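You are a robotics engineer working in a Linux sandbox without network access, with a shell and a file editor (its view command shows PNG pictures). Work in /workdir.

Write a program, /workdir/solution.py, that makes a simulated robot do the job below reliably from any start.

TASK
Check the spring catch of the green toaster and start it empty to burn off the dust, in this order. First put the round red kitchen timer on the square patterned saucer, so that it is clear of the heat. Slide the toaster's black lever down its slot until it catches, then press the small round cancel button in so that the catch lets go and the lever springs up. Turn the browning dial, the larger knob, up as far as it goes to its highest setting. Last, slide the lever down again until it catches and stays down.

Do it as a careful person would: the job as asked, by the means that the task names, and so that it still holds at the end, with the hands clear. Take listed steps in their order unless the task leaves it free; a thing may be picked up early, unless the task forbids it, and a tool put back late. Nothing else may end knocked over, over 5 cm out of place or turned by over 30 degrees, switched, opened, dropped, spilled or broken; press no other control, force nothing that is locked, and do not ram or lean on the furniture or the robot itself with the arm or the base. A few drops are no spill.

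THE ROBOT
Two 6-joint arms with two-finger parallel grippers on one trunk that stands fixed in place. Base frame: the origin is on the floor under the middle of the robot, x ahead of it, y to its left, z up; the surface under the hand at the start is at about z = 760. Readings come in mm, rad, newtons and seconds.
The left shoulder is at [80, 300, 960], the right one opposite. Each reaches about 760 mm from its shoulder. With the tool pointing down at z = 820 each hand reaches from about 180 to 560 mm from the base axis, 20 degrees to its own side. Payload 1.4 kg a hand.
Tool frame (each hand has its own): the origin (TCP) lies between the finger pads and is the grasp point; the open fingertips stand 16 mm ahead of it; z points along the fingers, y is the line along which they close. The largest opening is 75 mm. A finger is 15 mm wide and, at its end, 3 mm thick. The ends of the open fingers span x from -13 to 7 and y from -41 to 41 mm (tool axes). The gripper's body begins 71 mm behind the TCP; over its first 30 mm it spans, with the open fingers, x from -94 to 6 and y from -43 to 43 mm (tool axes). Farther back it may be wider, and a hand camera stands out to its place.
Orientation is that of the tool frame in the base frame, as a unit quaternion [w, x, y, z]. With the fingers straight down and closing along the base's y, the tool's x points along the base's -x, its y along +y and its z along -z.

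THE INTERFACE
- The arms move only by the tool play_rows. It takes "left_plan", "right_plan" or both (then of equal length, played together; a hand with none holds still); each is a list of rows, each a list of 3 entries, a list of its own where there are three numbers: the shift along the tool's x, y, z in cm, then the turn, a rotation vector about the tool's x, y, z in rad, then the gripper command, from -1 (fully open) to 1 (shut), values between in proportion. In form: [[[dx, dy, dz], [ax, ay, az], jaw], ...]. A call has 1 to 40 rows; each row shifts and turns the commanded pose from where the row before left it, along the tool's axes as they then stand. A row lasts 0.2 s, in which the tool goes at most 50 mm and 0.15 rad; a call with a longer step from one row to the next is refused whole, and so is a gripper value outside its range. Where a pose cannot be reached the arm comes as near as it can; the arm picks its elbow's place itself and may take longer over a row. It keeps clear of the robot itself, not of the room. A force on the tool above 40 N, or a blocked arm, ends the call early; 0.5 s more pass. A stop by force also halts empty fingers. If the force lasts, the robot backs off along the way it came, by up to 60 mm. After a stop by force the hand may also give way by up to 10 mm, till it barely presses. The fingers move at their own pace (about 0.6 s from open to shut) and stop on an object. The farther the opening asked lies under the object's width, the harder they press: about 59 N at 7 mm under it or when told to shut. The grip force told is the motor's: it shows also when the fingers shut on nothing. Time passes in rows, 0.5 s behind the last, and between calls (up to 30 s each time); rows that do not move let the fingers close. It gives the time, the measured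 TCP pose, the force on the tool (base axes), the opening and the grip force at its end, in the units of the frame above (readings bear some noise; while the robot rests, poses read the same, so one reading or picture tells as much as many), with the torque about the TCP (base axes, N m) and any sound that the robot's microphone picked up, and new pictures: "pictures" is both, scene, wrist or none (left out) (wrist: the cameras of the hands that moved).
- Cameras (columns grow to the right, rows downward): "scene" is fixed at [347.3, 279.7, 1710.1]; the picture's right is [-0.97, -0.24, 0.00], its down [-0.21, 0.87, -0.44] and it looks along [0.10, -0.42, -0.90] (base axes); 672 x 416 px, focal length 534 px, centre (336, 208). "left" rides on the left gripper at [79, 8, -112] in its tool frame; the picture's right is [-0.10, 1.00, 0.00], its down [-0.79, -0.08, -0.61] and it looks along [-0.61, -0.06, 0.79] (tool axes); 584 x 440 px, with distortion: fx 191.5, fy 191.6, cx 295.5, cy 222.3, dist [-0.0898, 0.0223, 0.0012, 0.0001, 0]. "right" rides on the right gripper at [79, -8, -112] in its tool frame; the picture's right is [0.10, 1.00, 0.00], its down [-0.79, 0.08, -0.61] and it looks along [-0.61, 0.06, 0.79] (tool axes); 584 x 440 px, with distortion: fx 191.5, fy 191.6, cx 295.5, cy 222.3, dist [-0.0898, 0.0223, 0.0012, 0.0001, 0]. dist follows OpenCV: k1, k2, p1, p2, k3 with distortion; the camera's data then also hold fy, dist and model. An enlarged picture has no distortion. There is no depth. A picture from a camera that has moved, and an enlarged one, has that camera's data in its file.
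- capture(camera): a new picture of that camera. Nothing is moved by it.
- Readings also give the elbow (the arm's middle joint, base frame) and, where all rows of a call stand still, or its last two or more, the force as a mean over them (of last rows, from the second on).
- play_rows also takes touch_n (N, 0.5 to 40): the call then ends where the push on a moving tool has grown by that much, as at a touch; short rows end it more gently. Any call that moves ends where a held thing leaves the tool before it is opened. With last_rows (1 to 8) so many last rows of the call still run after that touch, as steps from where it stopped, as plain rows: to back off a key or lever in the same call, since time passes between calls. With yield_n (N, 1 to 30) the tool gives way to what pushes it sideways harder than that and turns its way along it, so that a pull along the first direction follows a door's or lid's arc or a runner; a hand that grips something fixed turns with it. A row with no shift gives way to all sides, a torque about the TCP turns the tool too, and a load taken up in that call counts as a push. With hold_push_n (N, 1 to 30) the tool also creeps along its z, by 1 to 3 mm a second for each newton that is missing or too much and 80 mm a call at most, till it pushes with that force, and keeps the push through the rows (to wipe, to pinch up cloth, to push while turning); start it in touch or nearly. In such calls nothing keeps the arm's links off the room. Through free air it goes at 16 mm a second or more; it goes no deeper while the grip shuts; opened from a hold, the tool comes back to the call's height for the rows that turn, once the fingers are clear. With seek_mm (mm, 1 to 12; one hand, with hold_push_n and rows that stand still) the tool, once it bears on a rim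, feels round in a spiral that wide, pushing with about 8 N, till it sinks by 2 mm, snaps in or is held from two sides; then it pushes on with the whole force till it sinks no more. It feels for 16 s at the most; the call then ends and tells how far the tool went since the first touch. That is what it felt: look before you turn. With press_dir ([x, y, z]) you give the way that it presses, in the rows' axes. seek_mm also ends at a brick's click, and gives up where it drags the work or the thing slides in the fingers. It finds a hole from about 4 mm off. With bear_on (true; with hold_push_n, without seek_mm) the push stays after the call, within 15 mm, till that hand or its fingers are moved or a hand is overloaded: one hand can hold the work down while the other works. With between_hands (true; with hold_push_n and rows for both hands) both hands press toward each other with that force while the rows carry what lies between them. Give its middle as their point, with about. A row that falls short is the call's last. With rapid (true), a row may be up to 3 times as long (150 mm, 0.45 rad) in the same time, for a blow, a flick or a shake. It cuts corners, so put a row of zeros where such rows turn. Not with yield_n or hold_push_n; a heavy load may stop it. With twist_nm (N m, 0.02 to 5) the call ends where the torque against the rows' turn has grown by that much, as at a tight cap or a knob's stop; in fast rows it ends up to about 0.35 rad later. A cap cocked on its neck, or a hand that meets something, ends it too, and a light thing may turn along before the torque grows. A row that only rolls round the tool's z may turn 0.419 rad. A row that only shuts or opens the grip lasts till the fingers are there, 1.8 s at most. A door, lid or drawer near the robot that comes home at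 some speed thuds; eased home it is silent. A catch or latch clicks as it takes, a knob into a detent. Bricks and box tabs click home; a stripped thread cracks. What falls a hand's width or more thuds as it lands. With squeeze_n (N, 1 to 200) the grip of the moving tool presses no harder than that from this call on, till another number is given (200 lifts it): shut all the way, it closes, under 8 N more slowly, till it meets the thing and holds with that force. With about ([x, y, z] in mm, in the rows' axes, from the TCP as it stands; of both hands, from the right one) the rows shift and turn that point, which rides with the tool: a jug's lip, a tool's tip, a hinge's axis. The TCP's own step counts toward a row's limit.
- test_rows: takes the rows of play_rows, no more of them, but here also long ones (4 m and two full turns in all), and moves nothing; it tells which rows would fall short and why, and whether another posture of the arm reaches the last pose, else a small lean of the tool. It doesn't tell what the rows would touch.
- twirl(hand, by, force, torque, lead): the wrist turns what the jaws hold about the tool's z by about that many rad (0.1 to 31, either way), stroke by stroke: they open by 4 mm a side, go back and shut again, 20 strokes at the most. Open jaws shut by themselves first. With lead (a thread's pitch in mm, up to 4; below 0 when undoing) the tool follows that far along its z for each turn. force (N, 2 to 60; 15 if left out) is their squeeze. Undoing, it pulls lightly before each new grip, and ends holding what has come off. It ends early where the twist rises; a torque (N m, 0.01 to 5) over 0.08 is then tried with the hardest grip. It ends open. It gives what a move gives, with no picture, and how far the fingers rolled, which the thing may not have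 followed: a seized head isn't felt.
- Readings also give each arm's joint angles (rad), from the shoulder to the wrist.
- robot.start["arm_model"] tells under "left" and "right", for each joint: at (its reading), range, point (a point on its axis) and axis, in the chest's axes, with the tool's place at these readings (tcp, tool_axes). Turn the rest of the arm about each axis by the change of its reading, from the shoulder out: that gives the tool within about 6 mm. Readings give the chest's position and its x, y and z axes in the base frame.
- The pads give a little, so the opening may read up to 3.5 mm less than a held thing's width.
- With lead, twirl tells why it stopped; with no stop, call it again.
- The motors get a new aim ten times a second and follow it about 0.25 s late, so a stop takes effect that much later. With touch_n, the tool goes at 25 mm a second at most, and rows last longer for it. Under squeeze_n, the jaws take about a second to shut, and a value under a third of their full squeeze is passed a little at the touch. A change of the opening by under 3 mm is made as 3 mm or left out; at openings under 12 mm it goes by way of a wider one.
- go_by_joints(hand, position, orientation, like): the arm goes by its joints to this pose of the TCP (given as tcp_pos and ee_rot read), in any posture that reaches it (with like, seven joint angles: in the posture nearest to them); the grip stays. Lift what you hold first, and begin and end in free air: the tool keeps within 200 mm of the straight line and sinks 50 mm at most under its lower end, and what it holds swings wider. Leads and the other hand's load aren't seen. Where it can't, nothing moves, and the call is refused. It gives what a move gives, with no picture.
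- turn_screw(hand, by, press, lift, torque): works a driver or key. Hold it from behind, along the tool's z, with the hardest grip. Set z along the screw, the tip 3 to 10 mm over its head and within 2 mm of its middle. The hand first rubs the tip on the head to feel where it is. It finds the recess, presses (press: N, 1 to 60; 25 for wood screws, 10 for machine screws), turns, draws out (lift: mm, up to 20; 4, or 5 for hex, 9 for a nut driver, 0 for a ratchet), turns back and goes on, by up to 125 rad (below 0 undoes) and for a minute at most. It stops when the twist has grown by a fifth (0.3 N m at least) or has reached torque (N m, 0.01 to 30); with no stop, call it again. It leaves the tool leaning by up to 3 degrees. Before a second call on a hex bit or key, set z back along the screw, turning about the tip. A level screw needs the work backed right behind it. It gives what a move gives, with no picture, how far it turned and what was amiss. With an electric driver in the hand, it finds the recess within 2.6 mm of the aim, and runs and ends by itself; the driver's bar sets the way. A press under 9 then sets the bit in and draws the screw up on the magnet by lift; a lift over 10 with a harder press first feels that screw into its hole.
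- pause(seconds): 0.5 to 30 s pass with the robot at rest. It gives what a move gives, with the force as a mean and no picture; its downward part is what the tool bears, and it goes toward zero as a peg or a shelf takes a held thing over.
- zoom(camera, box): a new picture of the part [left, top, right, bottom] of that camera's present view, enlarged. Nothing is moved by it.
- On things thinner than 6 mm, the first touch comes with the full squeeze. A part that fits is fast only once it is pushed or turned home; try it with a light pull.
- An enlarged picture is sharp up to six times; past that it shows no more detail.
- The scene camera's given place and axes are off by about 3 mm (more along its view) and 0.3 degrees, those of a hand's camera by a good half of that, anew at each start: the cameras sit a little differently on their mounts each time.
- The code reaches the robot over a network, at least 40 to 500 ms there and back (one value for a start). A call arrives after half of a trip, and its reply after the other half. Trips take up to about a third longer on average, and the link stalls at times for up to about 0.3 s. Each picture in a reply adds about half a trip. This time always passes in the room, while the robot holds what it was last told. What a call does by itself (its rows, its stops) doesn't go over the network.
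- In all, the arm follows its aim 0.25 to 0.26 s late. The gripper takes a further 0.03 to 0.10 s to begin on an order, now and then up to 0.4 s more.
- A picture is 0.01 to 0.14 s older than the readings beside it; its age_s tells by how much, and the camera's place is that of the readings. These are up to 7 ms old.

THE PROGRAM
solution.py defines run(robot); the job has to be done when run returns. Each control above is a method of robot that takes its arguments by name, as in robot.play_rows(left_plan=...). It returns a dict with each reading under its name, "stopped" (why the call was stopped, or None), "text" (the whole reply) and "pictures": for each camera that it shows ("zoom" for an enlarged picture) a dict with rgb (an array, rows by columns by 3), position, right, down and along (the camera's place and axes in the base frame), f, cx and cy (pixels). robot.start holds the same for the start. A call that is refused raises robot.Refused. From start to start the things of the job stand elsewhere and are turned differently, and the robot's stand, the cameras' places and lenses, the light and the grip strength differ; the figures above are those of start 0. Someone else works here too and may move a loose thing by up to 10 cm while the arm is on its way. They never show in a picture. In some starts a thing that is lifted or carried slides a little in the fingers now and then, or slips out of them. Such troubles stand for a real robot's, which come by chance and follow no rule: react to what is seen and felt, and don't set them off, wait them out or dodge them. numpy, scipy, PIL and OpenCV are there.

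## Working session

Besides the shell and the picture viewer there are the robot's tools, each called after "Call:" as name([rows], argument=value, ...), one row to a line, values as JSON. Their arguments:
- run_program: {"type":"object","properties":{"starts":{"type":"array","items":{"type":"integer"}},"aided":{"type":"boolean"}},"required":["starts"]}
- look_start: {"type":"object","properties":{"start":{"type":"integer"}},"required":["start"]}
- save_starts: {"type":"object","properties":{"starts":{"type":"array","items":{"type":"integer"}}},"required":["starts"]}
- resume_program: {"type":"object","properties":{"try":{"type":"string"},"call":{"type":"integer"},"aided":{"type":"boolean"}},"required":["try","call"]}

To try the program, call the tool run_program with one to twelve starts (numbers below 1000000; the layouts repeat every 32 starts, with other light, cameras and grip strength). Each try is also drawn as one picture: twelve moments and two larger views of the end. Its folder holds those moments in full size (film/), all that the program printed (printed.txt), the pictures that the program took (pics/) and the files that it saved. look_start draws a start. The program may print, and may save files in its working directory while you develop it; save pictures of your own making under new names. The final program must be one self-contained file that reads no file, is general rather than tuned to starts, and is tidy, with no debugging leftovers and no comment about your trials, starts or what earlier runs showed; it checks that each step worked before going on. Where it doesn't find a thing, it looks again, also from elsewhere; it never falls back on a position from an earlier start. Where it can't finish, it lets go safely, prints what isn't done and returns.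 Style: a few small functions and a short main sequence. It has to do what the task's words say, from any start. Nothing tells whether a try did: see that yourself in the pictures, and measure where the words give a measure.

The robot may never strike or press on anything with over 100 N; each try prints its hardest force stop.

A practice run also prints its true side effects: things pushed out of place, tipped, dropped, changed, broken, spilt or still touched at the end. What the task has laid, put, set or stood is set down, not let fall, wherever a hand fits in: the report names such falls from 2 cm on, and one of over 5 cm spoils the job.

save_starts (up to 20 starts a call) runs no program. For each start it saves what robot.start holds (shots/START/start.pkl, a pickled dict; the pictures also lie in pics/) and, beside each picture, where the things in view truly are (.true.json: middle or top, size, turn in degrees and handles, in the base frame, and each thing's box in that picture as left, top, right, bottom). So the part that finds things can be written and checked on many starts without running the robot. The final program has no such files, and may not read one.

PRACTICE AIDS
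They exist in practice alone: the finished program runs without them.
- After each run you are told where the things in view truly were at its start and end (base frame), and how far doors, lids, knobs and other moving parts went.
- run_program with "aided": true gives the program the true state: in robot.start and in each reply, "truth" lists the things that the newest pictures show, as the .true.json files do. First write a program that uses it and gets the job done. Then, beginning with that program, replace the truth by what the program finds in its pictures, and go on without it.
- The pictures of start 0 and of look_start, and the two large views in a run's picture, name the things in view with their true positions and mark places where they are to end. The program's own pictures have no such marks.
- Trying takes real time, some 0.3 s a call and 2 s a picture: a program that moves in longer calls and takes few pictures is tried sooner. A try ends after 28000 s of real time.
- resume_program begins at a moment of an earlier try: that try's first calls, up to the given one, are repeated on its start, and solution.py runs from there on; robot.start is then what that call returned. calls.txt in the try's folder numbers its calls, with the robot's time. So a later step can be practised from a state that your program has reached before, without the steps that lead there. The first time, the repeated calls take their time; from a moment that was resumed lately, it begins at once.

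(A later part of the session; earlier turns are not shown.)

View /workdir/runs/032_start1011/film.png

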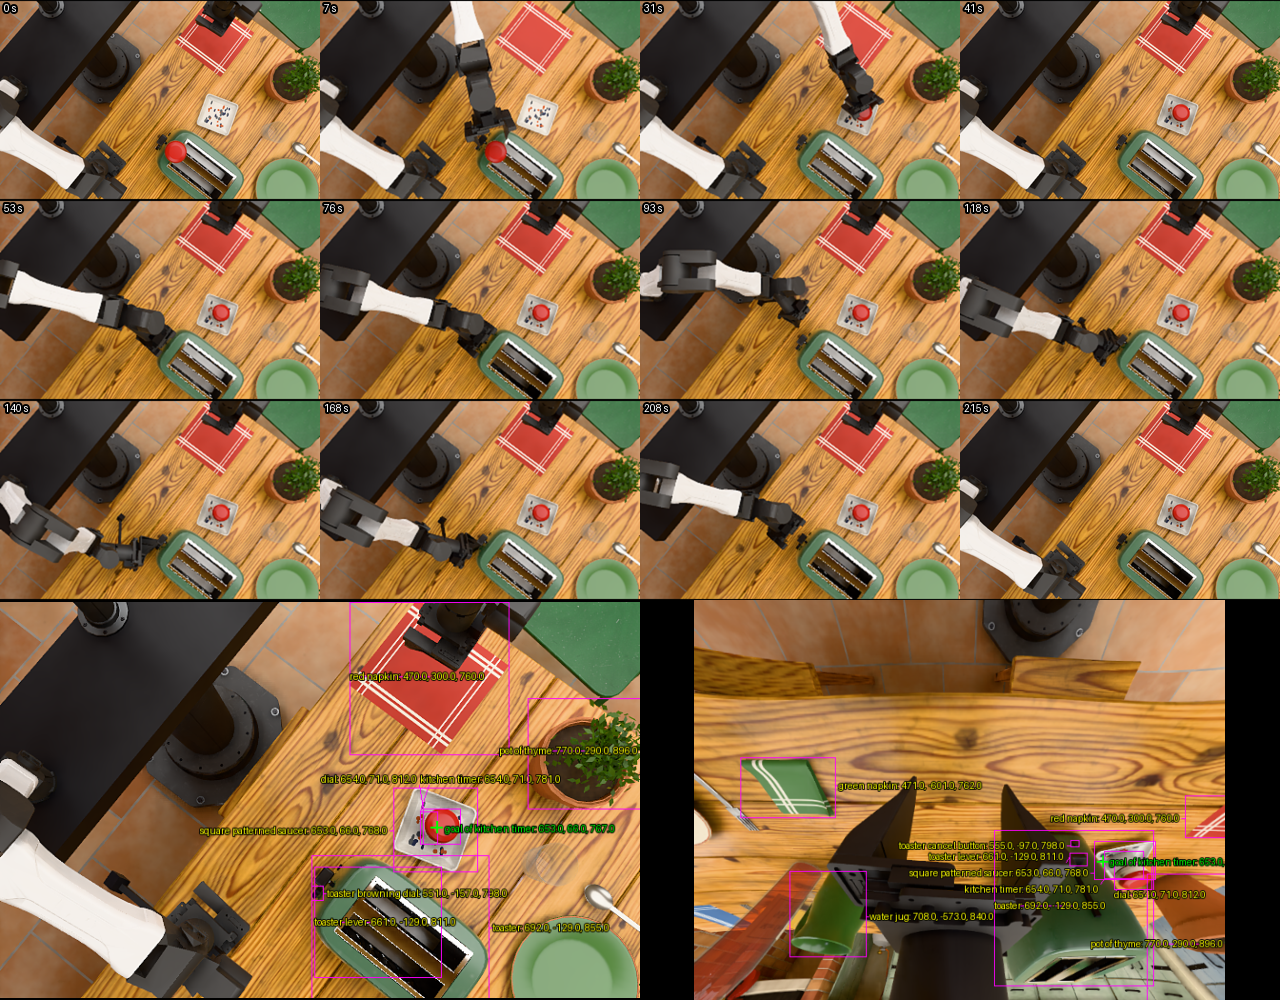

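Call:
run_program(starts=[1012,1013,1014,1015,1016,1017,1018,1019,1020,1021])

```text
start 1012: the program ran to its end; ended at 218 s after 195 calls; force stops 0; side effects: none; picture: runs/035_start1012/film.png
truly, at the start (base frame, mm): kitchen timer middle [593.0, -130.0, 967.0], turned 91.0 degrees; square patterned saucer middle [681.0, 118.0, 768.0], turned 84.0 degrees; toaster lever middle [661.0, -130.0, 886.0], slid to -0.0 (shut 0.0, open 76.0); toaster cancel button middle [555.0, -100.0, 798.0], slid to -0.0 (shut 0.0, open 2.0); toaster browning dial middle [552.0, -160.0, 798.0], turned to 100.0 degrees (shut 0.0, open 250.0); red napkin middle [470.0, 300.0, 760.0], its own corners [[580.0, 190.0, 760.0], [580.0, 410.0, 760.0], [360.0, 410.0, 760.0], [360.0, 190.0, 760.0]], 100% lying open; dial middle [592.0, -131.0, 997.0], turned to 0.0 degrees (shut 0.0, open 355.0); green napkin middle [471.0, -601.0, 762.0], its own corners [[524.0, -655.0, 760.0], [525.0, -654.0, 761.0], [524.0, -653.0, 761.0], [521.0, -655.0, 762.0]], 26% lying open; toaster middle [692.0, -130.0, 855.0], turned -90.0 degrees; pot of thyme middle [770.0, 290.0, 896.0], turned 77.0 degrees; water jug middle [708.0, -573.0, 840.0], turned -70.0 degrees
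truly, at the end (base frame, mm): kitchen timer middle [688.0, 115.0, 781.0], turned 116.0 degrees; square patterned saucer middle [681.0, 118.0, 768.0], turned 84.0 degrees; toaster lever middle [661.0, -130.0, 811.0], slid to 75.4 (shut 0.0, open 76.0); toaster cancel button middle [555.0, -99.0, 798.0], slid to -0.0 (shut 0.0, open 2.0); toaster browning dial middle [551.0, -159.0, 798.0], turned to 250.0 degrees (shut 0.0, open 250.0); red napkin middle [470.0, 300.0, 760.0], its own corners [[580.0, 190.0, 760.0], [580.0, 410.0, 760.0], [360.0, 410.0, 760.0], [360.0, 190.0, 760.0]], 100% lying open; green napkin middle [471.0, -601.0, 762.0], its own corners [[524.0, -655.0, 760.0], [525.0, -654.0, 761.0], [524.0, -653.0, 761.0], [521.0, -655.0, 762.0]], 26% lying open; dial middle [688.0, 115.0, 812.0], turned to 0.2 degrees (shut 0.0, open 355.0); toaster middle [692.0, -130.0, 855.0], turned -90.0 degrees; pot of thyme middle [770.0, 290.0, 896.0], turned 77.0 degrees; water jug middle [708.0, -573.0, 840.0], turned -70.0 degrees
truly, parts that move: toaster lever slides from 0 (shut) to 76 (open) mm: -0 at the start, -0 to 76 on the way, 75.4 at the end; toaster cancel button slides from 0 (shut) to 2 (open) mm: -0 at the start, -0 to 0.7 on the way, -0 at the end; toaster browning dial turns from 0 (shut) to 250 (open) degrees: 100 at the start, 100 to 250 on the way, 250 at the end; dial turns from 0 (shut) to 355 (open) degrees: 0 at the start, 0 to 0.2 on the way, 0.2 at the end

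start 1013: the program ran to its end; ended at 193 s after 182 calls; force stops 1, the hardest at 40 N; side effects: none; picture: runs/035_start1013/film.png
truly, at the start (base frame, mm): kitchen timer middle [593.0, -80.0, 967.0], turned 91.0 degrees; square patterned saucer middle [603.0, 151.0, 768.0], turned -178.0 degrees; toaster lever middle [661.0, -80.0, 886.0], slid to -0.0 (shut 0.0, open 76.0); toaster cancel button middle [555.0, -50.0, 798.0], slid to -0.0 (shut 0.0, open 2.0); toaster browning dial middle [552.0, -110.0, 798.0], turned to 100.0 degrees (shut 0.0, open 250.0); red napkin middle [470.0, 350.0, 760.0], its own corners [[580.0, 240.0, 760.0], [580.0, 460.0, 760.0], [360.0, 460.0, 760.0], [360.0, 240.0, 760.0]], 100% lying open; green napkin middle [471.0, -551.0, 762.0], its own corners [[524.0, -605.0, 760.0], [525.0, -604.0, 761.0], [524.0, -603.0, 761.0], [521.0, -605.0, 762.0]], 26% lying open; dial middle [592.0, -81.0, 997.0], turned to 0.0 degrees (shut 0.0, open 355.0); toaster middle [692.0, -80.0, 855.0], turned -90.0 degrees; water jug middle [708.0, -523.0, 840.0], turned -70.0 degrees; pot of thyme middle [770.0, 340.0, 896.0], turned 77.0 degrees; table fork middle [481.0, -700.0, 761.0], turned 0.0 degrees
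truly, at the end (base frame, mm): kitchen timer middle [608.0, 144.0, 781.0], turned 113.0 degrees; square patterned saucer middle [603.0, 151.0, 768.0], turned -178.0 degrees; toaster lever middle [661.0, -80.0, 811.0], slid to 75.4 (shut 0.0, open 76.0); toaster cancel button middle [555.0, -49.0, 798.0], slid to -0.0 (shut 0.0, open 2.0); toaster browning dial middle [551.0, -109.0, 798.0], turned to 250.0 degrees (shut 0.0, open 250.0); red napkin middle [470.0, 350.0, 760.0], its own corners [[580.0, 240.0, 760.0], [580.0, 460.0, 760.0], [360.0, 460.0, 760.0], [360.0, 240.0, 760.0]], 100% lying open; dial middle [608.0, 144.0, 812.0], turned to 0.0 degrees (shut 0.0, open 355.0); green napkin middle [471.0, -551.0, 762.0], its own corners [[524.0, -605.0, 760.0], [525.0, -604.0, 761.0], [524.0, -603.0, 761.0], [521.0, -605.0, 762.0]], 26% lying open; toaster middle [692.0, -80.0, 855.0], turned -90.0 degrees; water jug middle [708.0, -523.0, 840.0], turned -70.0 degrees; pot of thyme middle [770.0, 340.0, 896.0], turned 77.0 degrees; table fork middle [481.0, -700.0, 761.0], turned 0.0 degrees
truly, parts that move: toaster lever slides from 0 (shut) to 76 (open) mm: -0 at the start, -0 to 75.6 on the way, 75.4 at the end; toaster cancel button slides from 0 (shut) to 2 (open) mm: -0 at the start, -0 to 1.6 on the way, -0 at the end; toaster browning dial turns from 0 (shut) to 250 (open) degrees: 100 at the start, 100 to 250 on the way, 250 at the end; dial turns from 0 (shut) to 355 (open) degrees: 0 at the start, 0 to 0 on the way, 0 at the end

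start 1014: the program ran to its end; ended at 237 s after 174 calls; force stops 0; side effects: none; picture: runs/035_start1014/film.png
truly, at the start (base frame, mm): kitchen timer middle [593.0, -130.0, 967.0], turned 91.0 degrees; square patterned saucer middle [639.0, 87.0, 768.0], turned 163.0 degrees; toaster lever middle [661.0, -130.0, 886.0], slid to -0.0 (shut 0.0, open 76.0); toaster cancel button middle [555.0, -100.0, 798.0], slid to -0.0 (shut 0.0, open 2.0); toaster browning dial middle [552.0, -160.0, 798.0], turned to 100.0 degrees (shut 0.0, open 250.0); red napkin middle [470.0, 300.0, 760.0], its own corners [[580.0, 190.0, 760.0], [580.0, 410.0, 760.0], [360.0, 410.0, 760.0], [360.0, 190.0, 760.0]], 100% lying open; dial middle [592.0, -131.0, 997.0], turned to 0.0 degrees (shut 0.0, open 355.0); green napkin middle [471.0, -601.0, 762.0], its own corners [[524.0, -655.0, 760.0], [525.0, -654.0, 761.0], [524.0, -653.0, 761.0], [521.0, -655.0, 762.0]], 26% lying open; toaster middle [692.0, -130.0, 855.0], turned -90.0 degrees; pot of thyme middle [770.0, 290.0, 896.0], turned 77.0 degrees; water jug middle [708.0, -573.0, 840.0], turned -70.0 degrees
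truly, at the end (base frame, mm): kitchen timer middle [637.0, 83.0, 781.0], turned 109.0 degrees; square patterned saucer middle [639.0, 87.0, 768.0], turned 163.0 degrees; toaster lever middle [661.0, -129.0, 811.0], slid to 75.4 (shut 0.0, open 76.0); toaster cancel button middle [555.0, -99.0, 798.0], slid to -0.0 (shut 0.0, open 2.0); toaster browning dial middle [551.0, -159.0, 798.0], turned to 250.0 degrees (shut 0.0, open 250.0); red napkin middle [470.0, 300.0, 760.0], its own corners [[580.0, 190.0, 760.0], [580.0, 410.0, 760.0], [360.0, 410.0, 760.0], [360.0, 190.0, 760.0]], 100% lying open; dial middle [637.0, 83.0, 812.0], turned to 0.0 degrees (shut 0.0, open 355.0); green napkin middle [471.0, -601.0, 762.0], its own corners [[524.0, -655.0, 760.0], [525.0, -654.0, 761.0], [524.0, -653.0, 761.0], [521.0, -655.0, 762.0]], 26% lying open; toaster middle [692.0, -130.0, 855.0], turned -90.0 degrees; pot of thyme middle [770.0, 290.0, 896.0], turned 77.0 degrees; water jug middle [708.0, -573.0, 840.0], turned -70.0 degrees
truly, parts that move: toaster lever slides from 0 (shut) to 76 (open) mm: -0 at the start, -0 to 75.8 on the way, 75.4 at the end; toaster cancel button slides from 0 (shut) to 2 (open) mm: -0 at the start, -0 to 0.6 on the way, -0 at the end; toaster browning dial turns from 0 (shut) to 250 (open) degrees: 100 at the start, 100 to 250 on the way, 250 at the end; dial turns from 0 (shut) to 355 (open) degrees: 0 at the start, 0 to 0 on the way, 0 at the end

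start 1015: the program ran to its end; ended at 185 s after 182 calls; force stops 0; side effects: none; picture: runs/035_start1015/film.png
truly, at the start (base frame, mm): kitchen timer middle [593.0, -80.0, 967.0], turned 91.0 degrees; square patterned saucer middle [470.0, 100.0, 768.0], turned 5.0 degrees; toaster lever middle [661.0, -80.0, 886.0], slid to -0.0 (shut 0.0, open 76.0); toaster cancel button middle [555.0, -50.0, 798.0], slid to -0.0 (shut 0.0, open 2.0); toaster browning dial middle [552.0, -110.0, 798.0], turned to 100.0 degrees (shut 0.0, open 250.0); red napkin middle [470.0, 350.0, 760.0], its own corners [[580.0, 240.0, 760.0], [580.0, 460.0, 760.0], [360.0, 460.0, 760.0], [360.0, 240.0, 760.0]], 100% lying open; green napkin middle [471.0, -551.0, 762.0], its own corners [[524.0, -605.0, 760.0], [525.0, -604.0, 761.0], [524.0, -603.0, 761.0], [521.0, -605.0, 762.0]], 26% lying open; dial middle [592.0, -81.0, 997.0], turned to 0.0 degrees (shut 0.0, open 355.0); toaster middle [692.0, -80.0, 855.0], turned -90.0 degrees; water jug middle [708.0, -523.0, 840.0], turned -70.0 degrees; pot of thyme middle [770.0, 340.0, 896.0], turned 77.0 degrees; table fork middle [481.0, -700.0, 761.0], turned 0.0 degrees
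truly, at the end (base frame, mm): kitchen timer middle [477.0, 97.0, 781.0], turned 100.0 degrees; square patterned saucer middle [470.0, 100.0, 768.0], turned 5.0 degrees; toaster lever middle [661.0, -79.0, 811.0], slid to 75.4 (shut 0.0, open 76.0); toaster cancel button middle [555.0, -48.0, 798.0], slid to -0.0 (shut 0.0, open 2.0); toaster browning dial middle [551.0, -108.0, 798.0], turned to 250.0 degrees (shut 0.0, open 250.0); red napkin middle [470.0, 350.0, 760.0], its own corners [[580.0, 240.0, 760.0], [580.0, 460.0, 760.0], [360.0, 460.0, 760.0], [360.0, 240.0, 760.0]], 100% lying open; dial middle [477.0, 97.0, 812.0], turned to 0.0 degrees (shut 0.0, open 355.0); green napkin middle [471.0, -551.0, 762.0], its own corners [[524.0, -605.0, 760.0], [525.0, -604.0, 761.0], [524.0, -603.0, 761.0], [521.0, -605.0, 762.0]], 26% lying open; toaster middle [692.0, -79.0, 855.0], turned -90.0 degrees; water jug middle [708.0, -523.0, 840.0], turned -70.0 degrees; pot of thyme middle [770.0, 340.0, 896.0], turned 77.0 degrees; table fork middle [481.0, -700.0, 761.0], turned 0.0 degrees
truly, parts that move: toaster lever slides from 0 (shut) to 76 (open) mm: -0 at the start, -0 to 75.7 on the way, 75.4 at the end; toaster cancel button slides from 0 (shut) to 2 (open) mm: -0 at the start, -0 to 0.6 on the way, -0 at the end; toaster browning dial turns from 0 (shut) to 250 (open) degrees: 100 at the start, 99.9 to 250 on the way, 250 at the end; dial turns from 0 (shut) to 355 (open) degrees: 0 at the start, 0 to 0 on the way, 0 at the end

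start 1016: the program ran to its end; ended at 216 s after 185 calls; force stops 0; side effects: none; picture: runs/035_start1016/film.png
truly, at the start (base frame, mm): kitchen timer middle [593.0, -130.0, 967.0], turned 91.0 degrees; square patterned saucer middle [504.0, 80.0, 768.0], turned -34.0 degrees; toaster lever middle [661.0, -130.0, 886.0], slid to -0.0 (shut 0.0, open 76.0); toaster cancel button middle [555.0, -100.0, 798.0], slid to -0.0 (shut 0.0, open 2.0); toaster browning dial middle [552.0, -160.0, 798.0], turned to 100.0 degrees (shut 0.0, open 250.0); red napkin middle [470.0, 300.0, 760.0], its own corners [[580.0, 190.0, 760.0], [580.0, 410.0, 760.0], [360.0, 410.0, 760.0], [360.0, 190.0, 760.0]], 100% lying open; dial middle [592.0, -131.0, 997.0], turned to 0.0 degrees (shut 0.0, open 355.0); green napkin middle [471.0, -601.0, 762.0], its own corners [[524.0, -655.0, 760.0], [525.0, -654.0, 761.0], [524.0, -653.0, 761.0], [521.0, -655.0, 762.0]], 26% lying open; toaster middle [692.0, -130.0, 855.0], turned -90.0 degrees; pot of thyme middle [770.0, 290.0, 896.0], turned 77.0 degrees; water jug middle [708.0, -573.0, 840.0], turned -70.0 degrees
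truly, at the end (base frame, mm): kitchen timer middle [510.0, 77.0, 781.0], turned 104.0 degrees; square patterned saucer middle [504.0, 80.0, 768.0], turned -34.0 degrees; toaster lever middle [661.0, -130.0, 811.0], slid to 75.4 (shut 0.0, open 76.0); toaster cancel button middle [555.0, -100.0, 798.0], slid to -0.0 (shut 0.0, open 2.0); toaster browning dial middle [551.0, -160.0, 798.0], turned to 250.0 degrees (shut 0.0, open 250.0); red napkin middle [470.0, 300.0, 760.0], its own corners [[580.0, 190.0, 760.0], [580.0, 410.0, 760.0], [360.0, 410.0, 760.0], [360.0, 190.0, 760.0]], 100% lying open; dial middle [510.0, 77.0, 812.0], turned to 0.1 degrees (shut 0.0, open 355.0); green napkin middle [471.0, -601.0, 762.0], its own corners [[524.0, -655.0, 760.0], [525.0, -654.0, 761.0], [524.0, -653.0, 761.0], [521.0, -655.0, 762.0]], 26% lying open; toaster middle [692.0, -130.0, 855.0], turned -90.0 degrees; pot of thyme middle [770.0, 290.0, 896.0], turned 77.0 degrees; water jug middle [708.0, -573.0, 840.0], turned -70.0 degrees
truly, parts that move: toaster lever slides from 0 (shut) to 76 (open) mm: -0 at the start, -0 to 75.7 on the way, 75.4 at the end; toaster cancel button slides from 0 (shut) to 2 (open) mm: -0 at the start, -0 to 0.9 on the way, -0 at the end; toaster browning dial turns from 0 (shut) to 250 (open) degrees: 100 at the start, 100 to 250 on the way, 250 at the end; dial turns from 0 (shut) to 355 (open) degrees: 0 at the start, 0 to 0.1 on the way, 0.1 at the end

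start 1017: the program ran to its end; ended at 261 s after 187 calls; force stops 0; side effects: none; picture: runs/035_start1017/film.png
truly, at the start (base frame, mm): kitchen timer middle [593.0, -80.0, 967.0], turned 91.0 degrees; square patterned saucer middle [590.0, 145.0, 768.0], turned -87.0 degrees; toaster lever middle [661.0, -80.0, 886.0], slid to -0.0 (shut 0.0, open 76.0); toaster cancel button middle [555.0, -50.0, 798.0], slid to -0.0 (shut 0.0, open 2.0); toaster browning dial middle [552.0, -110.0, 798.0], turned to 100.0 degrees (shut 0.0, open 250.0); red napkin middle [470.0, 350.0, 760.0], its own corners [[580.0, 240.0, 760.0], [580.0, 460.0, 760.0], [360.0, 460.0, 760.0], [360.0, 240.0, 760.0]], 100% lying open; green napkin middle [471.0, -551.0, 762.0], its own corners [[524.0, -605.0, 760.0], [525.0, -604.0, 761.0], [524.0, -603.0, 761.0], [521.0, -605.0, 762.0]], 26% lying open; dial middle [592.0, -81.0, 997.0], turned to 0.0 degrees (shut 0.0, open 355.0); toaster middle [692.0, -80.0, 855.0], turned -90.0 degrees; pot of thyme middle [770.0, 340.0, 896.0], turned 77.0 degrees; water jug middle [708.0, -523.0, 840.0], turned -70.0 degrees; table fork middle [481.0, -700.0, 761.0], turned 0.0 degrees
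truly, at the end (base frame, mm): kitchen timer middle [593.0, 139.0, 781.0], turned 114.0 degrees; square patterned saucer middle [590.0, 145.0, 768.0], turned -87.0 degrees; toaster lever middle [661.0, -79.0, 811.0], slid to 75.4 (shut 0.0, open 76.0); toaster cancel button middle [555.0, -49.0, 798.0], slid to -0.0 (shut 0.0, open 2.0); toaster browning dial middle [551.0, -109.0, 798.0], turned to 250.0 degrees (shut 0.0, open 250.0); red napkin middle [470.0, 350.0, 760.0], its own corners [[580.0, 240.0, 760.0], [580.0, 460.0, 760.0], [360.0, 460.0, 760.0], [360.0, 240.0, 760.0]], 100% lying open; dial middle [593.0, 139.0, 812.0], turned to 0.0 degrees (shut 0.0, open 355.0); green napkin middle [471.0, -551.0, 762.0], its own corners [[524.0, -605.0, 760.0], [525.0, -604.0, 761.0], [524.0, -603.0, 761.0], [521.0, -605.0, 762.0]], 26% lying open; toaster middle [692.0, -80.0, 855.0], turned -90.0 degrees; pot of thyme middle [770.0, 340.0, 896.0], turned 77.0 degrees; water jug middle [708.0, -523.0, 840.0], turned -70.0 degrees; table fork middle [481.0, -700.0, 761.0], turned 0.0 degrees
truly, parts that move: toaster lever slides from 0 (shut) to 76 (open) mm: -0 at the start, -0 to 76 on the way, 75.4 at the end; toaster cancel button slides from 0 (shut) to 2 (open) mm: -0 at the start, -0 to 0.7 on the way, -0 at the end; toaster browning dial turns from 0 (shut) to 250 (open) degrees: 100 at the start, 100 to 250 on the way, 250 at the end; dial turns from 0 (shut) to 355 (open) degrees: 0 at the start, 0 to 0 on the way, 0 at the end

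start 1018: the program ran to its end; ended at 239 s after 181 calls; force stops 0; side effects: none; picture: runs/035_start1018/film.png
truly, at the start (base frame, mm): kitchen timer middle [593.0, -130.0, 967.0], turned 91.0 degrees; square patterned saucer middle [592.0, 57.0, 768.0], turned 139.0 degrees; toaster lever middle [661.0, -130.0, 886.0], slid to -0.0 (shut 0.0, open 76.0); toaster cancel button middle [555.0, -100.0, 798.0], slid to -0.0 (shut 0.0, open 2.0); toaster browning dial middle [552.0, -160.0, 798.0], turned to 100.0 degrees (shut 0.0, open 250.0); red napkin middle [470.0, 300.0, 760.0], its own corners [[580.0, 190.0, 760.0], [580.0, 410.0, 760.0], [360.0, 410.0, 760.0], [360.0, 190.0, 760.0]], 100% lying open; dial middle [592.0, -131.0, 997.0], turned to 0.0 degrees (shut 0.0, open 355.0); green napkin middle [471.0, -601.0, 762.0], its own corners [[524.0, -655.0, 760.0], [525.0, -654.0, 761.0], [524.0, -653.0, 761.0], [521.0, -655.0, 762.0]], 26% lying open; toaster middle [692.0, -130.0, 855.0], turned -90.0 degrees; pot of thyme middle [770.0, 290.0, 896.0], turned 77.0 degrees; water jug middle [708.0, -573.0, 840.0], turned -70.0 degrees
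truly, at the end (base frame, mm): kitchen timer middle [599.0, 57.0, 781.0], turned 108.0 degrees; square patterned saucer middle [592.0, 57.0, 768.0], turned 139.0 degrees; toaster lever middle [661.0, -130.0, 811.0], slid to 75.4 (shut 0.0, open 76.0); toaster cancel button middle [555.0, -100.0, 798.0], slid to -0.0 (shut 0.0, open 2.0); toaster browning dial middle [551.0, -160.0, 798.0], turned to 250.0 degrees (shut 0.0, open 250.0); red napkin middle [470.0, 300.0, 760.0], its own corners [[580.0, 190.0, 760.0], [580.0, 410.0, 760.0], [360.0, 410.0, 760.0], [360.0, 190.0, 760.0]], 100% lying open; dial middle [599.0, 57.0, 812.0], turned to 0.0 degrees (shut 0.0, open 355.0); green napkin middle [471.0, -601.0, 762.0], its own corners [[524.0, -655.0, 760.0], [525.0, -654.0, 761.0], [524.0, -653.0, 761.0], [521.0, -655.0, 762.0]], 26% lying open; toaster middle [692.0, -130.0, 855.0], turned -90.0 degrees; pot of thyme middle [770.0, 290.0, 896.0], turned 77.0 degrees; water jug middle [708.0, -573.0, 840.0], turned -70.0 degrees
truly, parts that move: toaster lever slides from 0 (shut) to 76 (open) mm: -0 at the start, -0 to 76 on the way, 75.4 at the end; toaster cancel button slides from 0 (shut) to 2 (open) mm: -0 at the start, -0 to 0.9 on the way, -0 at the end; toaster browning dial turns from 0 (shut) to 250 (open) degrees: 100 at the start, 100 to 250 on the way, 250 at the end; dial turns from 0 (shut) to 355 (open) degrees: 0 at the start, 0 to 0 on the way, 0 at the end

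start 1019: the program ran to its end; ended at 177 s after 169 calls; force stops 1, the hardest at 40 N; side effects: none; picture: runs/035_start1019/film.png
truly, at the start (base frame, mm): kitchen timer middle [593.0, -130.0, 967.0], turned 91.0 degrees; square patterned saucer middle [664.0, 90.0, 768.0], turned -100.0 degrees; toaster lever middle [661.0, -130.0, 886.0], slid to -0.0 (shut 0.0, open 76.0); toaster cancel button middle [555.0, -100.0, 798.0], slid to -0.0 (shut 0.0, open 2.0); toaster browning dial middle [552.0, -160.0, 798.0], turned to 100.0 degrees (shut 0.0, open 250.0); red napkin middle [470.0, 300.0, 760.0], its own corners [[580.0, 190.0, 760.0], [580.0, 410.0, 760.0], [360.0, 410.0, 760.0], [360.0, 190.0, 760.0]], 100% lying open; dial middle [592.0, -131.0, 997.0], turned to 0.0 degrees (shut 0.0, open 355.0); green napkin middle [471.0, -601.0, 762.0], its own corners [[524.0, -655.0, 760.0], [525.0, -654.0, 761.0], [524.0, -653.0, 761.0], [521.0, -655.0, 762.0]], 26% lying open; toaster middle [692.0, -130.0, 855.0], turned -90.0 degrees; pot of thyme middle [770.0, 290.0, 896.0], turned 77.0 degrees; water jug middle [708.0, -573.0, 840.0], turned -70.0 degrees
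truly, at the end (base frame, mm): kitchen timer middle [666.0, 87.0, 781.0], turned 109.0 degrees; square patterned saucer middle [664.0, 90.0, 768.0], turned -100.0 degrees; toaster lever middle [661.0, -130.0, 811.0], slid to 75.4 (shut 0.0, open 76.0); toaster cancel button middle [555.0, -99.0, 798.0], slid to -0.0 (shut 0.0, open 2.0); toaster browning dial middle [551.0, -159.0, 798.0], turned to 250.0 degrees (shut 0.0, open 250.0); red napkin middle [470.0, 300.0, 760.0], its own corners [[580.0, 190.0, 760.0], [580.0, 410.0, 760.0], [360.0, 410.0, 760.0], [360.0, 190.0, 760.0]], 100% lying open; green napkin middle [471.0, -601.0, 762.0], its own corners [[524.0, -655.0, 760.0], [525.0, -654.0, 761.0], [524.0, -653.0, 761.0], [521.0, -655.0, 762.0]], 26% lying open; toaster middle [692.0, -130.0, 855.0], turned -90.0 degrees; dial middle [666.0, 87.0, 812.0], turned to 0.1 degrees (shut 0.0, open 355.0); pot of thyme middle [770.0, 290.0, 896.0], turned 77.0 degrees; water jug middle [708.0, -573.0, 840.0], turned -70.0 degrees
truly, parts that move: toaster lever slides from 0 (shut) to 76 (open) mm: -0 at the start, -0 to 75.5 on the way, 75.4 at the end; toaster cancel button slides from 0 (shut) to 2 (open) mm: -0 at the start, -0 to 0.7 on the way, -0 at the end; toaster browning dial turns from 0 (shut) to 250 (open) degrees: 100 at the start, 100 to 250 on the way, 250 at the end; dial turns from 0 (shut) to 355 (open) degrees: 0 at the start, 0 to 0.1 on the way, 0.1 at the end

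start 1020: the program ran to its end; ended at 215 s after 184 calls; force stops 0; side effects: none; picture: runs/035_start1020/film.png
truly, at the start (base frame, mm): kitchen timer middle [593.0, -130.0, 967.0], turned 91.0 degrees; square patterned saucer middle [574.0, 61.0, 768.0], turned 116.0 degrees; toaster lever middle [661.0, -130.0, 886.0], slid to -0.0 (shut 0.0, open 76.0); toaster cancel button middle [555.0, -100.0, 798.0], slid to -0.0 (shut 0.0, open 2.0); toaster browning dial middle [552.0, -160.0, 798.0], turned to 100.0 degrees (shut 0.0, open 250.0); red napkin middle [470.0, 300.0, 760.0], its own corners [[580.0, 190.0, 760.0], [580.0, 410.0, 760.0], [360.0, 410.0, 760.0], [360.0, 190.0, 760.0]], 100% lying open; dial middle [592.0, -131.0, 997.0], turned to 0.0 degrees (shut 0.0, open 355.0); green napkin middle [471.0, -601.0, 762.0], its own corners [[524.0, -655.0, 760.0], [525.0, -654.0, 761.0], [524.0, -653.0, 761.0], [521.0, -655.0, 762.0]], 26% lying open; toaster middle [692.0, -130.0, 855.0], turned -90.0 degrees; pot of thyme middle [770.0, 290.0, 896.0], turned 77.0 degrees; water jug middle [708.0, -573.0, 840.0], turned -70.0 degrees
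truly, at the end (base frame, mm): kitchen timer middle [572.0, 65.0, 781.0], turned 106.0 degrees; square patterned saucer middle [574.0, 61.0, 768.0], turned 116.0 degrees; toaster lever middle [661.0, -130.0, 811.0], slid to 75.4 (shut 0.0, open 76.0); toaster cancel button middle [555.0, -100.0, 798.0], slid to -0.0 (shut 0.0, open 2.0); toaster browning dial middle [551.0, -160.0, 798.0], turned to 250.0 degrees (shut 0.0, open 250.0); red napkin middle [470.0, 300.0, 760.0], its own corners [[580.0, 190.0, 760.0], [580.0, 410.0, 760.0], [360.0, 410.0, 760.0], [360.0, 190.0, 760.0]], 100% lying open; dial middle [572.0, 65.0, 812.0], turned to 0.0 degrees (shut 0.0, open 355.0); green napkin middle [471.0, -601.0, 762.0], its own corners [[524.0, -655.0, 760.0], [525.0, -654.0, 761.0], [524.0, -653.0, 761.0], [521.0, -655.0, 762.0]], 26% lying open; toaster middle [692.0, -130.0, 855.0], turned -90.0 degrees; pot of thyme middle [770.0, 290.0, 896.0], turned 77.0 degrees; water jug middle [708.0, -573.0, 840.0], turned -70.0 degrees
truly, parts that move: toaster lever slides from 0 (shut) to 76 (open) mm: -0 at the start, -0 to 76 on the way, 75.4 at the end; toaster cancel button slides from 0 (shut) to 2 (open) mm: -0 at the start, -0 to 1.2 on the way, -0 at the end; toaster browning dial turns from 0 (shut) to 250 (open) degrees: 100 at the start, 100 to 250 on the way, 250 at the end; dial turns from 0 (shut) to 355 (open) degrees: 0 at the start, 0 to 0 on the way, 0 at the end

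start 1021: the program ran to its end; ended at 183 s after 161 calls; force stops 0; side effects: none; picture: runs/035_start1021/film.png
truly, at the start (base frame, mm): kitchen timer middle [593.0, -130.0, 967.0], turned 91.0 degrees; square patterned saucer middle [493.0, 74.0, 768.0], turned -78.0 degrees; toaster lever middle [661.0, -130.0, 886.0], slid to -0.0 (shut 0.0, open 76.0); toaster cancel button middle [555.0, -100.0, 798.0], slid to -0.0 (shut 0.0, open 2.0); toaster browning dial middle [552.0, -160.0, 798.0], turned to 100.0 degrees (shut 0.0, open 250.0); red napkin middle [470.0, 300.0, 760.0], its own corners [[580.0, 190.0, 760.0], [580.0, 410.0, 760.0], [360.0, 410.0, 760.0], [360.0, 190.0, 760.0]], 100% lying open; dial middle [592.0, -131.0, 997.0], turned to 0.0 degrees (shut 0.0, open 355.0); green napkin middle [471.0, -601.0, 762.0], its own corners [[524.0, -655.0, 760.0], [525.0, -654.0, 761.0], [524.0, -653.0, 761.0], [521.0, -655.0, 762.0]], 26% lying open; toaster middle [692.0, -130.0, 855.0], turned -90.0 degrees; pot of thyme middle [770.0, 290.0, 896.0], turned 77.0 degrees; water jug middle [708.0, -573.0, 840.0], turned -70.0 degrees
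truly, at the end (base frame, mm): kitchen timer middle [488.0, 69.0, 781.0], turned 103.0 degrees; square patterned saucer middle [493.0, 74.0, 768.0], turned -78.0 degrees; toaster lever middle [661.0, -130.0, 811.0], slid to 75.4 (shut 0.0, open 76.0); toaster cancel button middle [555.0, -99.0, 798.0], slid to -0.0 (shut 0.0, open 2.0); toaster browning dial middle [551.0, -159.0, 798.0], turned to 250.0 degrees (shut 0.0, open 250.0); red napkin middle [470.0, 300.0, 760.0], its own corners [[580.0, 190.0, 760.0], [580.0, 410.0, 760.0], [360.0, 410.0, 760.0], [360.0, 190.0, 760.0]], 100% lying open; dial middle [488.0, 69.0, 812.0], turned to 0.0 degrees (shut 0.0, open 355.0); green napkin middle [471.0, -601.0, 762.0], its own corners [[524.0, -655.0, 760.0], [525.0, -654.0, 761.0], [524.0, -653.0, 761.0], [521.0, -655.0, 762.0]], 26% lying open; toaster middle [692.0, -130.0, 855.0], turned -90.0 degrees; pot of thyme middle [770.0, 290.0, 896.0], turned 77.0 degrees; water jug middle [708.0, -573.0, 840.0], turned -70.0 degrees
truly, parts that move: toaster lever slides from 0 (shut) to 76 (open) mm: -0 at the start, -0 to 76 on the way, 75.4 at the end; toaster cancel button slides from 0 (shut) to 2 (open) mm: -0 at the start, -0 to 0.6 on the way, -0 at the end; toaster browning dial turns from 0 (shut) to 250 (open) degrees: 100 at the start, 100 to 250 on the way, 250 at the end; dial turns from 0 (shut) to 355 (open) degrees: 0 at the start, 0 to 0 on the way, 0 at the end
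```

```bash
cd /workdir && ls runs/035_start1021 runs/035_start1021/pics | head -60; grep -n -i -E "heard|click|thud|stop" runs/035_start1021/calls.txt | cut -c1-260 | head -30; sed -n 1,5p runs/035_start1021/calls.txt | cut -c1-300
```

```text
runs/035_start1021:
calls.txt
film
film.png
pics
printed.txt
solution.py

runs/035_start1021/pics:
000_left.json
000_left.png
000_right.json
000_right.png
000_scene.json
000_scene.png
001_zoom.json
001_zoom.png
002_zoom.json
002_zoom.png
003_scene.json
003_scene.png
004_scene.json
004_scene.png
006_zoom.json
006_zoom.png
013_zoom.json
013_zoom.png
027_zoom.json
027_zoom.png
029_zoom.json
029_zoom.png
038_scene.json
038_scene.png
039_scene.json
039_scene.png
040_scene.json
040_scene.png
042_zoom.json
042_zoom.png
045_zoom.json
045_zoom.png
047_zoom.json
047_zoom.png
074_zoom.json
074_zoom.png
078_zoom.json
078_zoom.png
092_zoom.json
092_zoom.png
094_zoom.json
094_zoom.png
098_zoom.json
098_zoom.png
109_zoom.json
109_zoom.png
123_zoom.json
123_zoom.png
137_zoom.json
137_zoom.png
148_zoom.json
1 0.1 s zoom
2 0.3 s zoom
3 0.6 s capture
4 0.8 s capture
5 5.2 s play_rows
```

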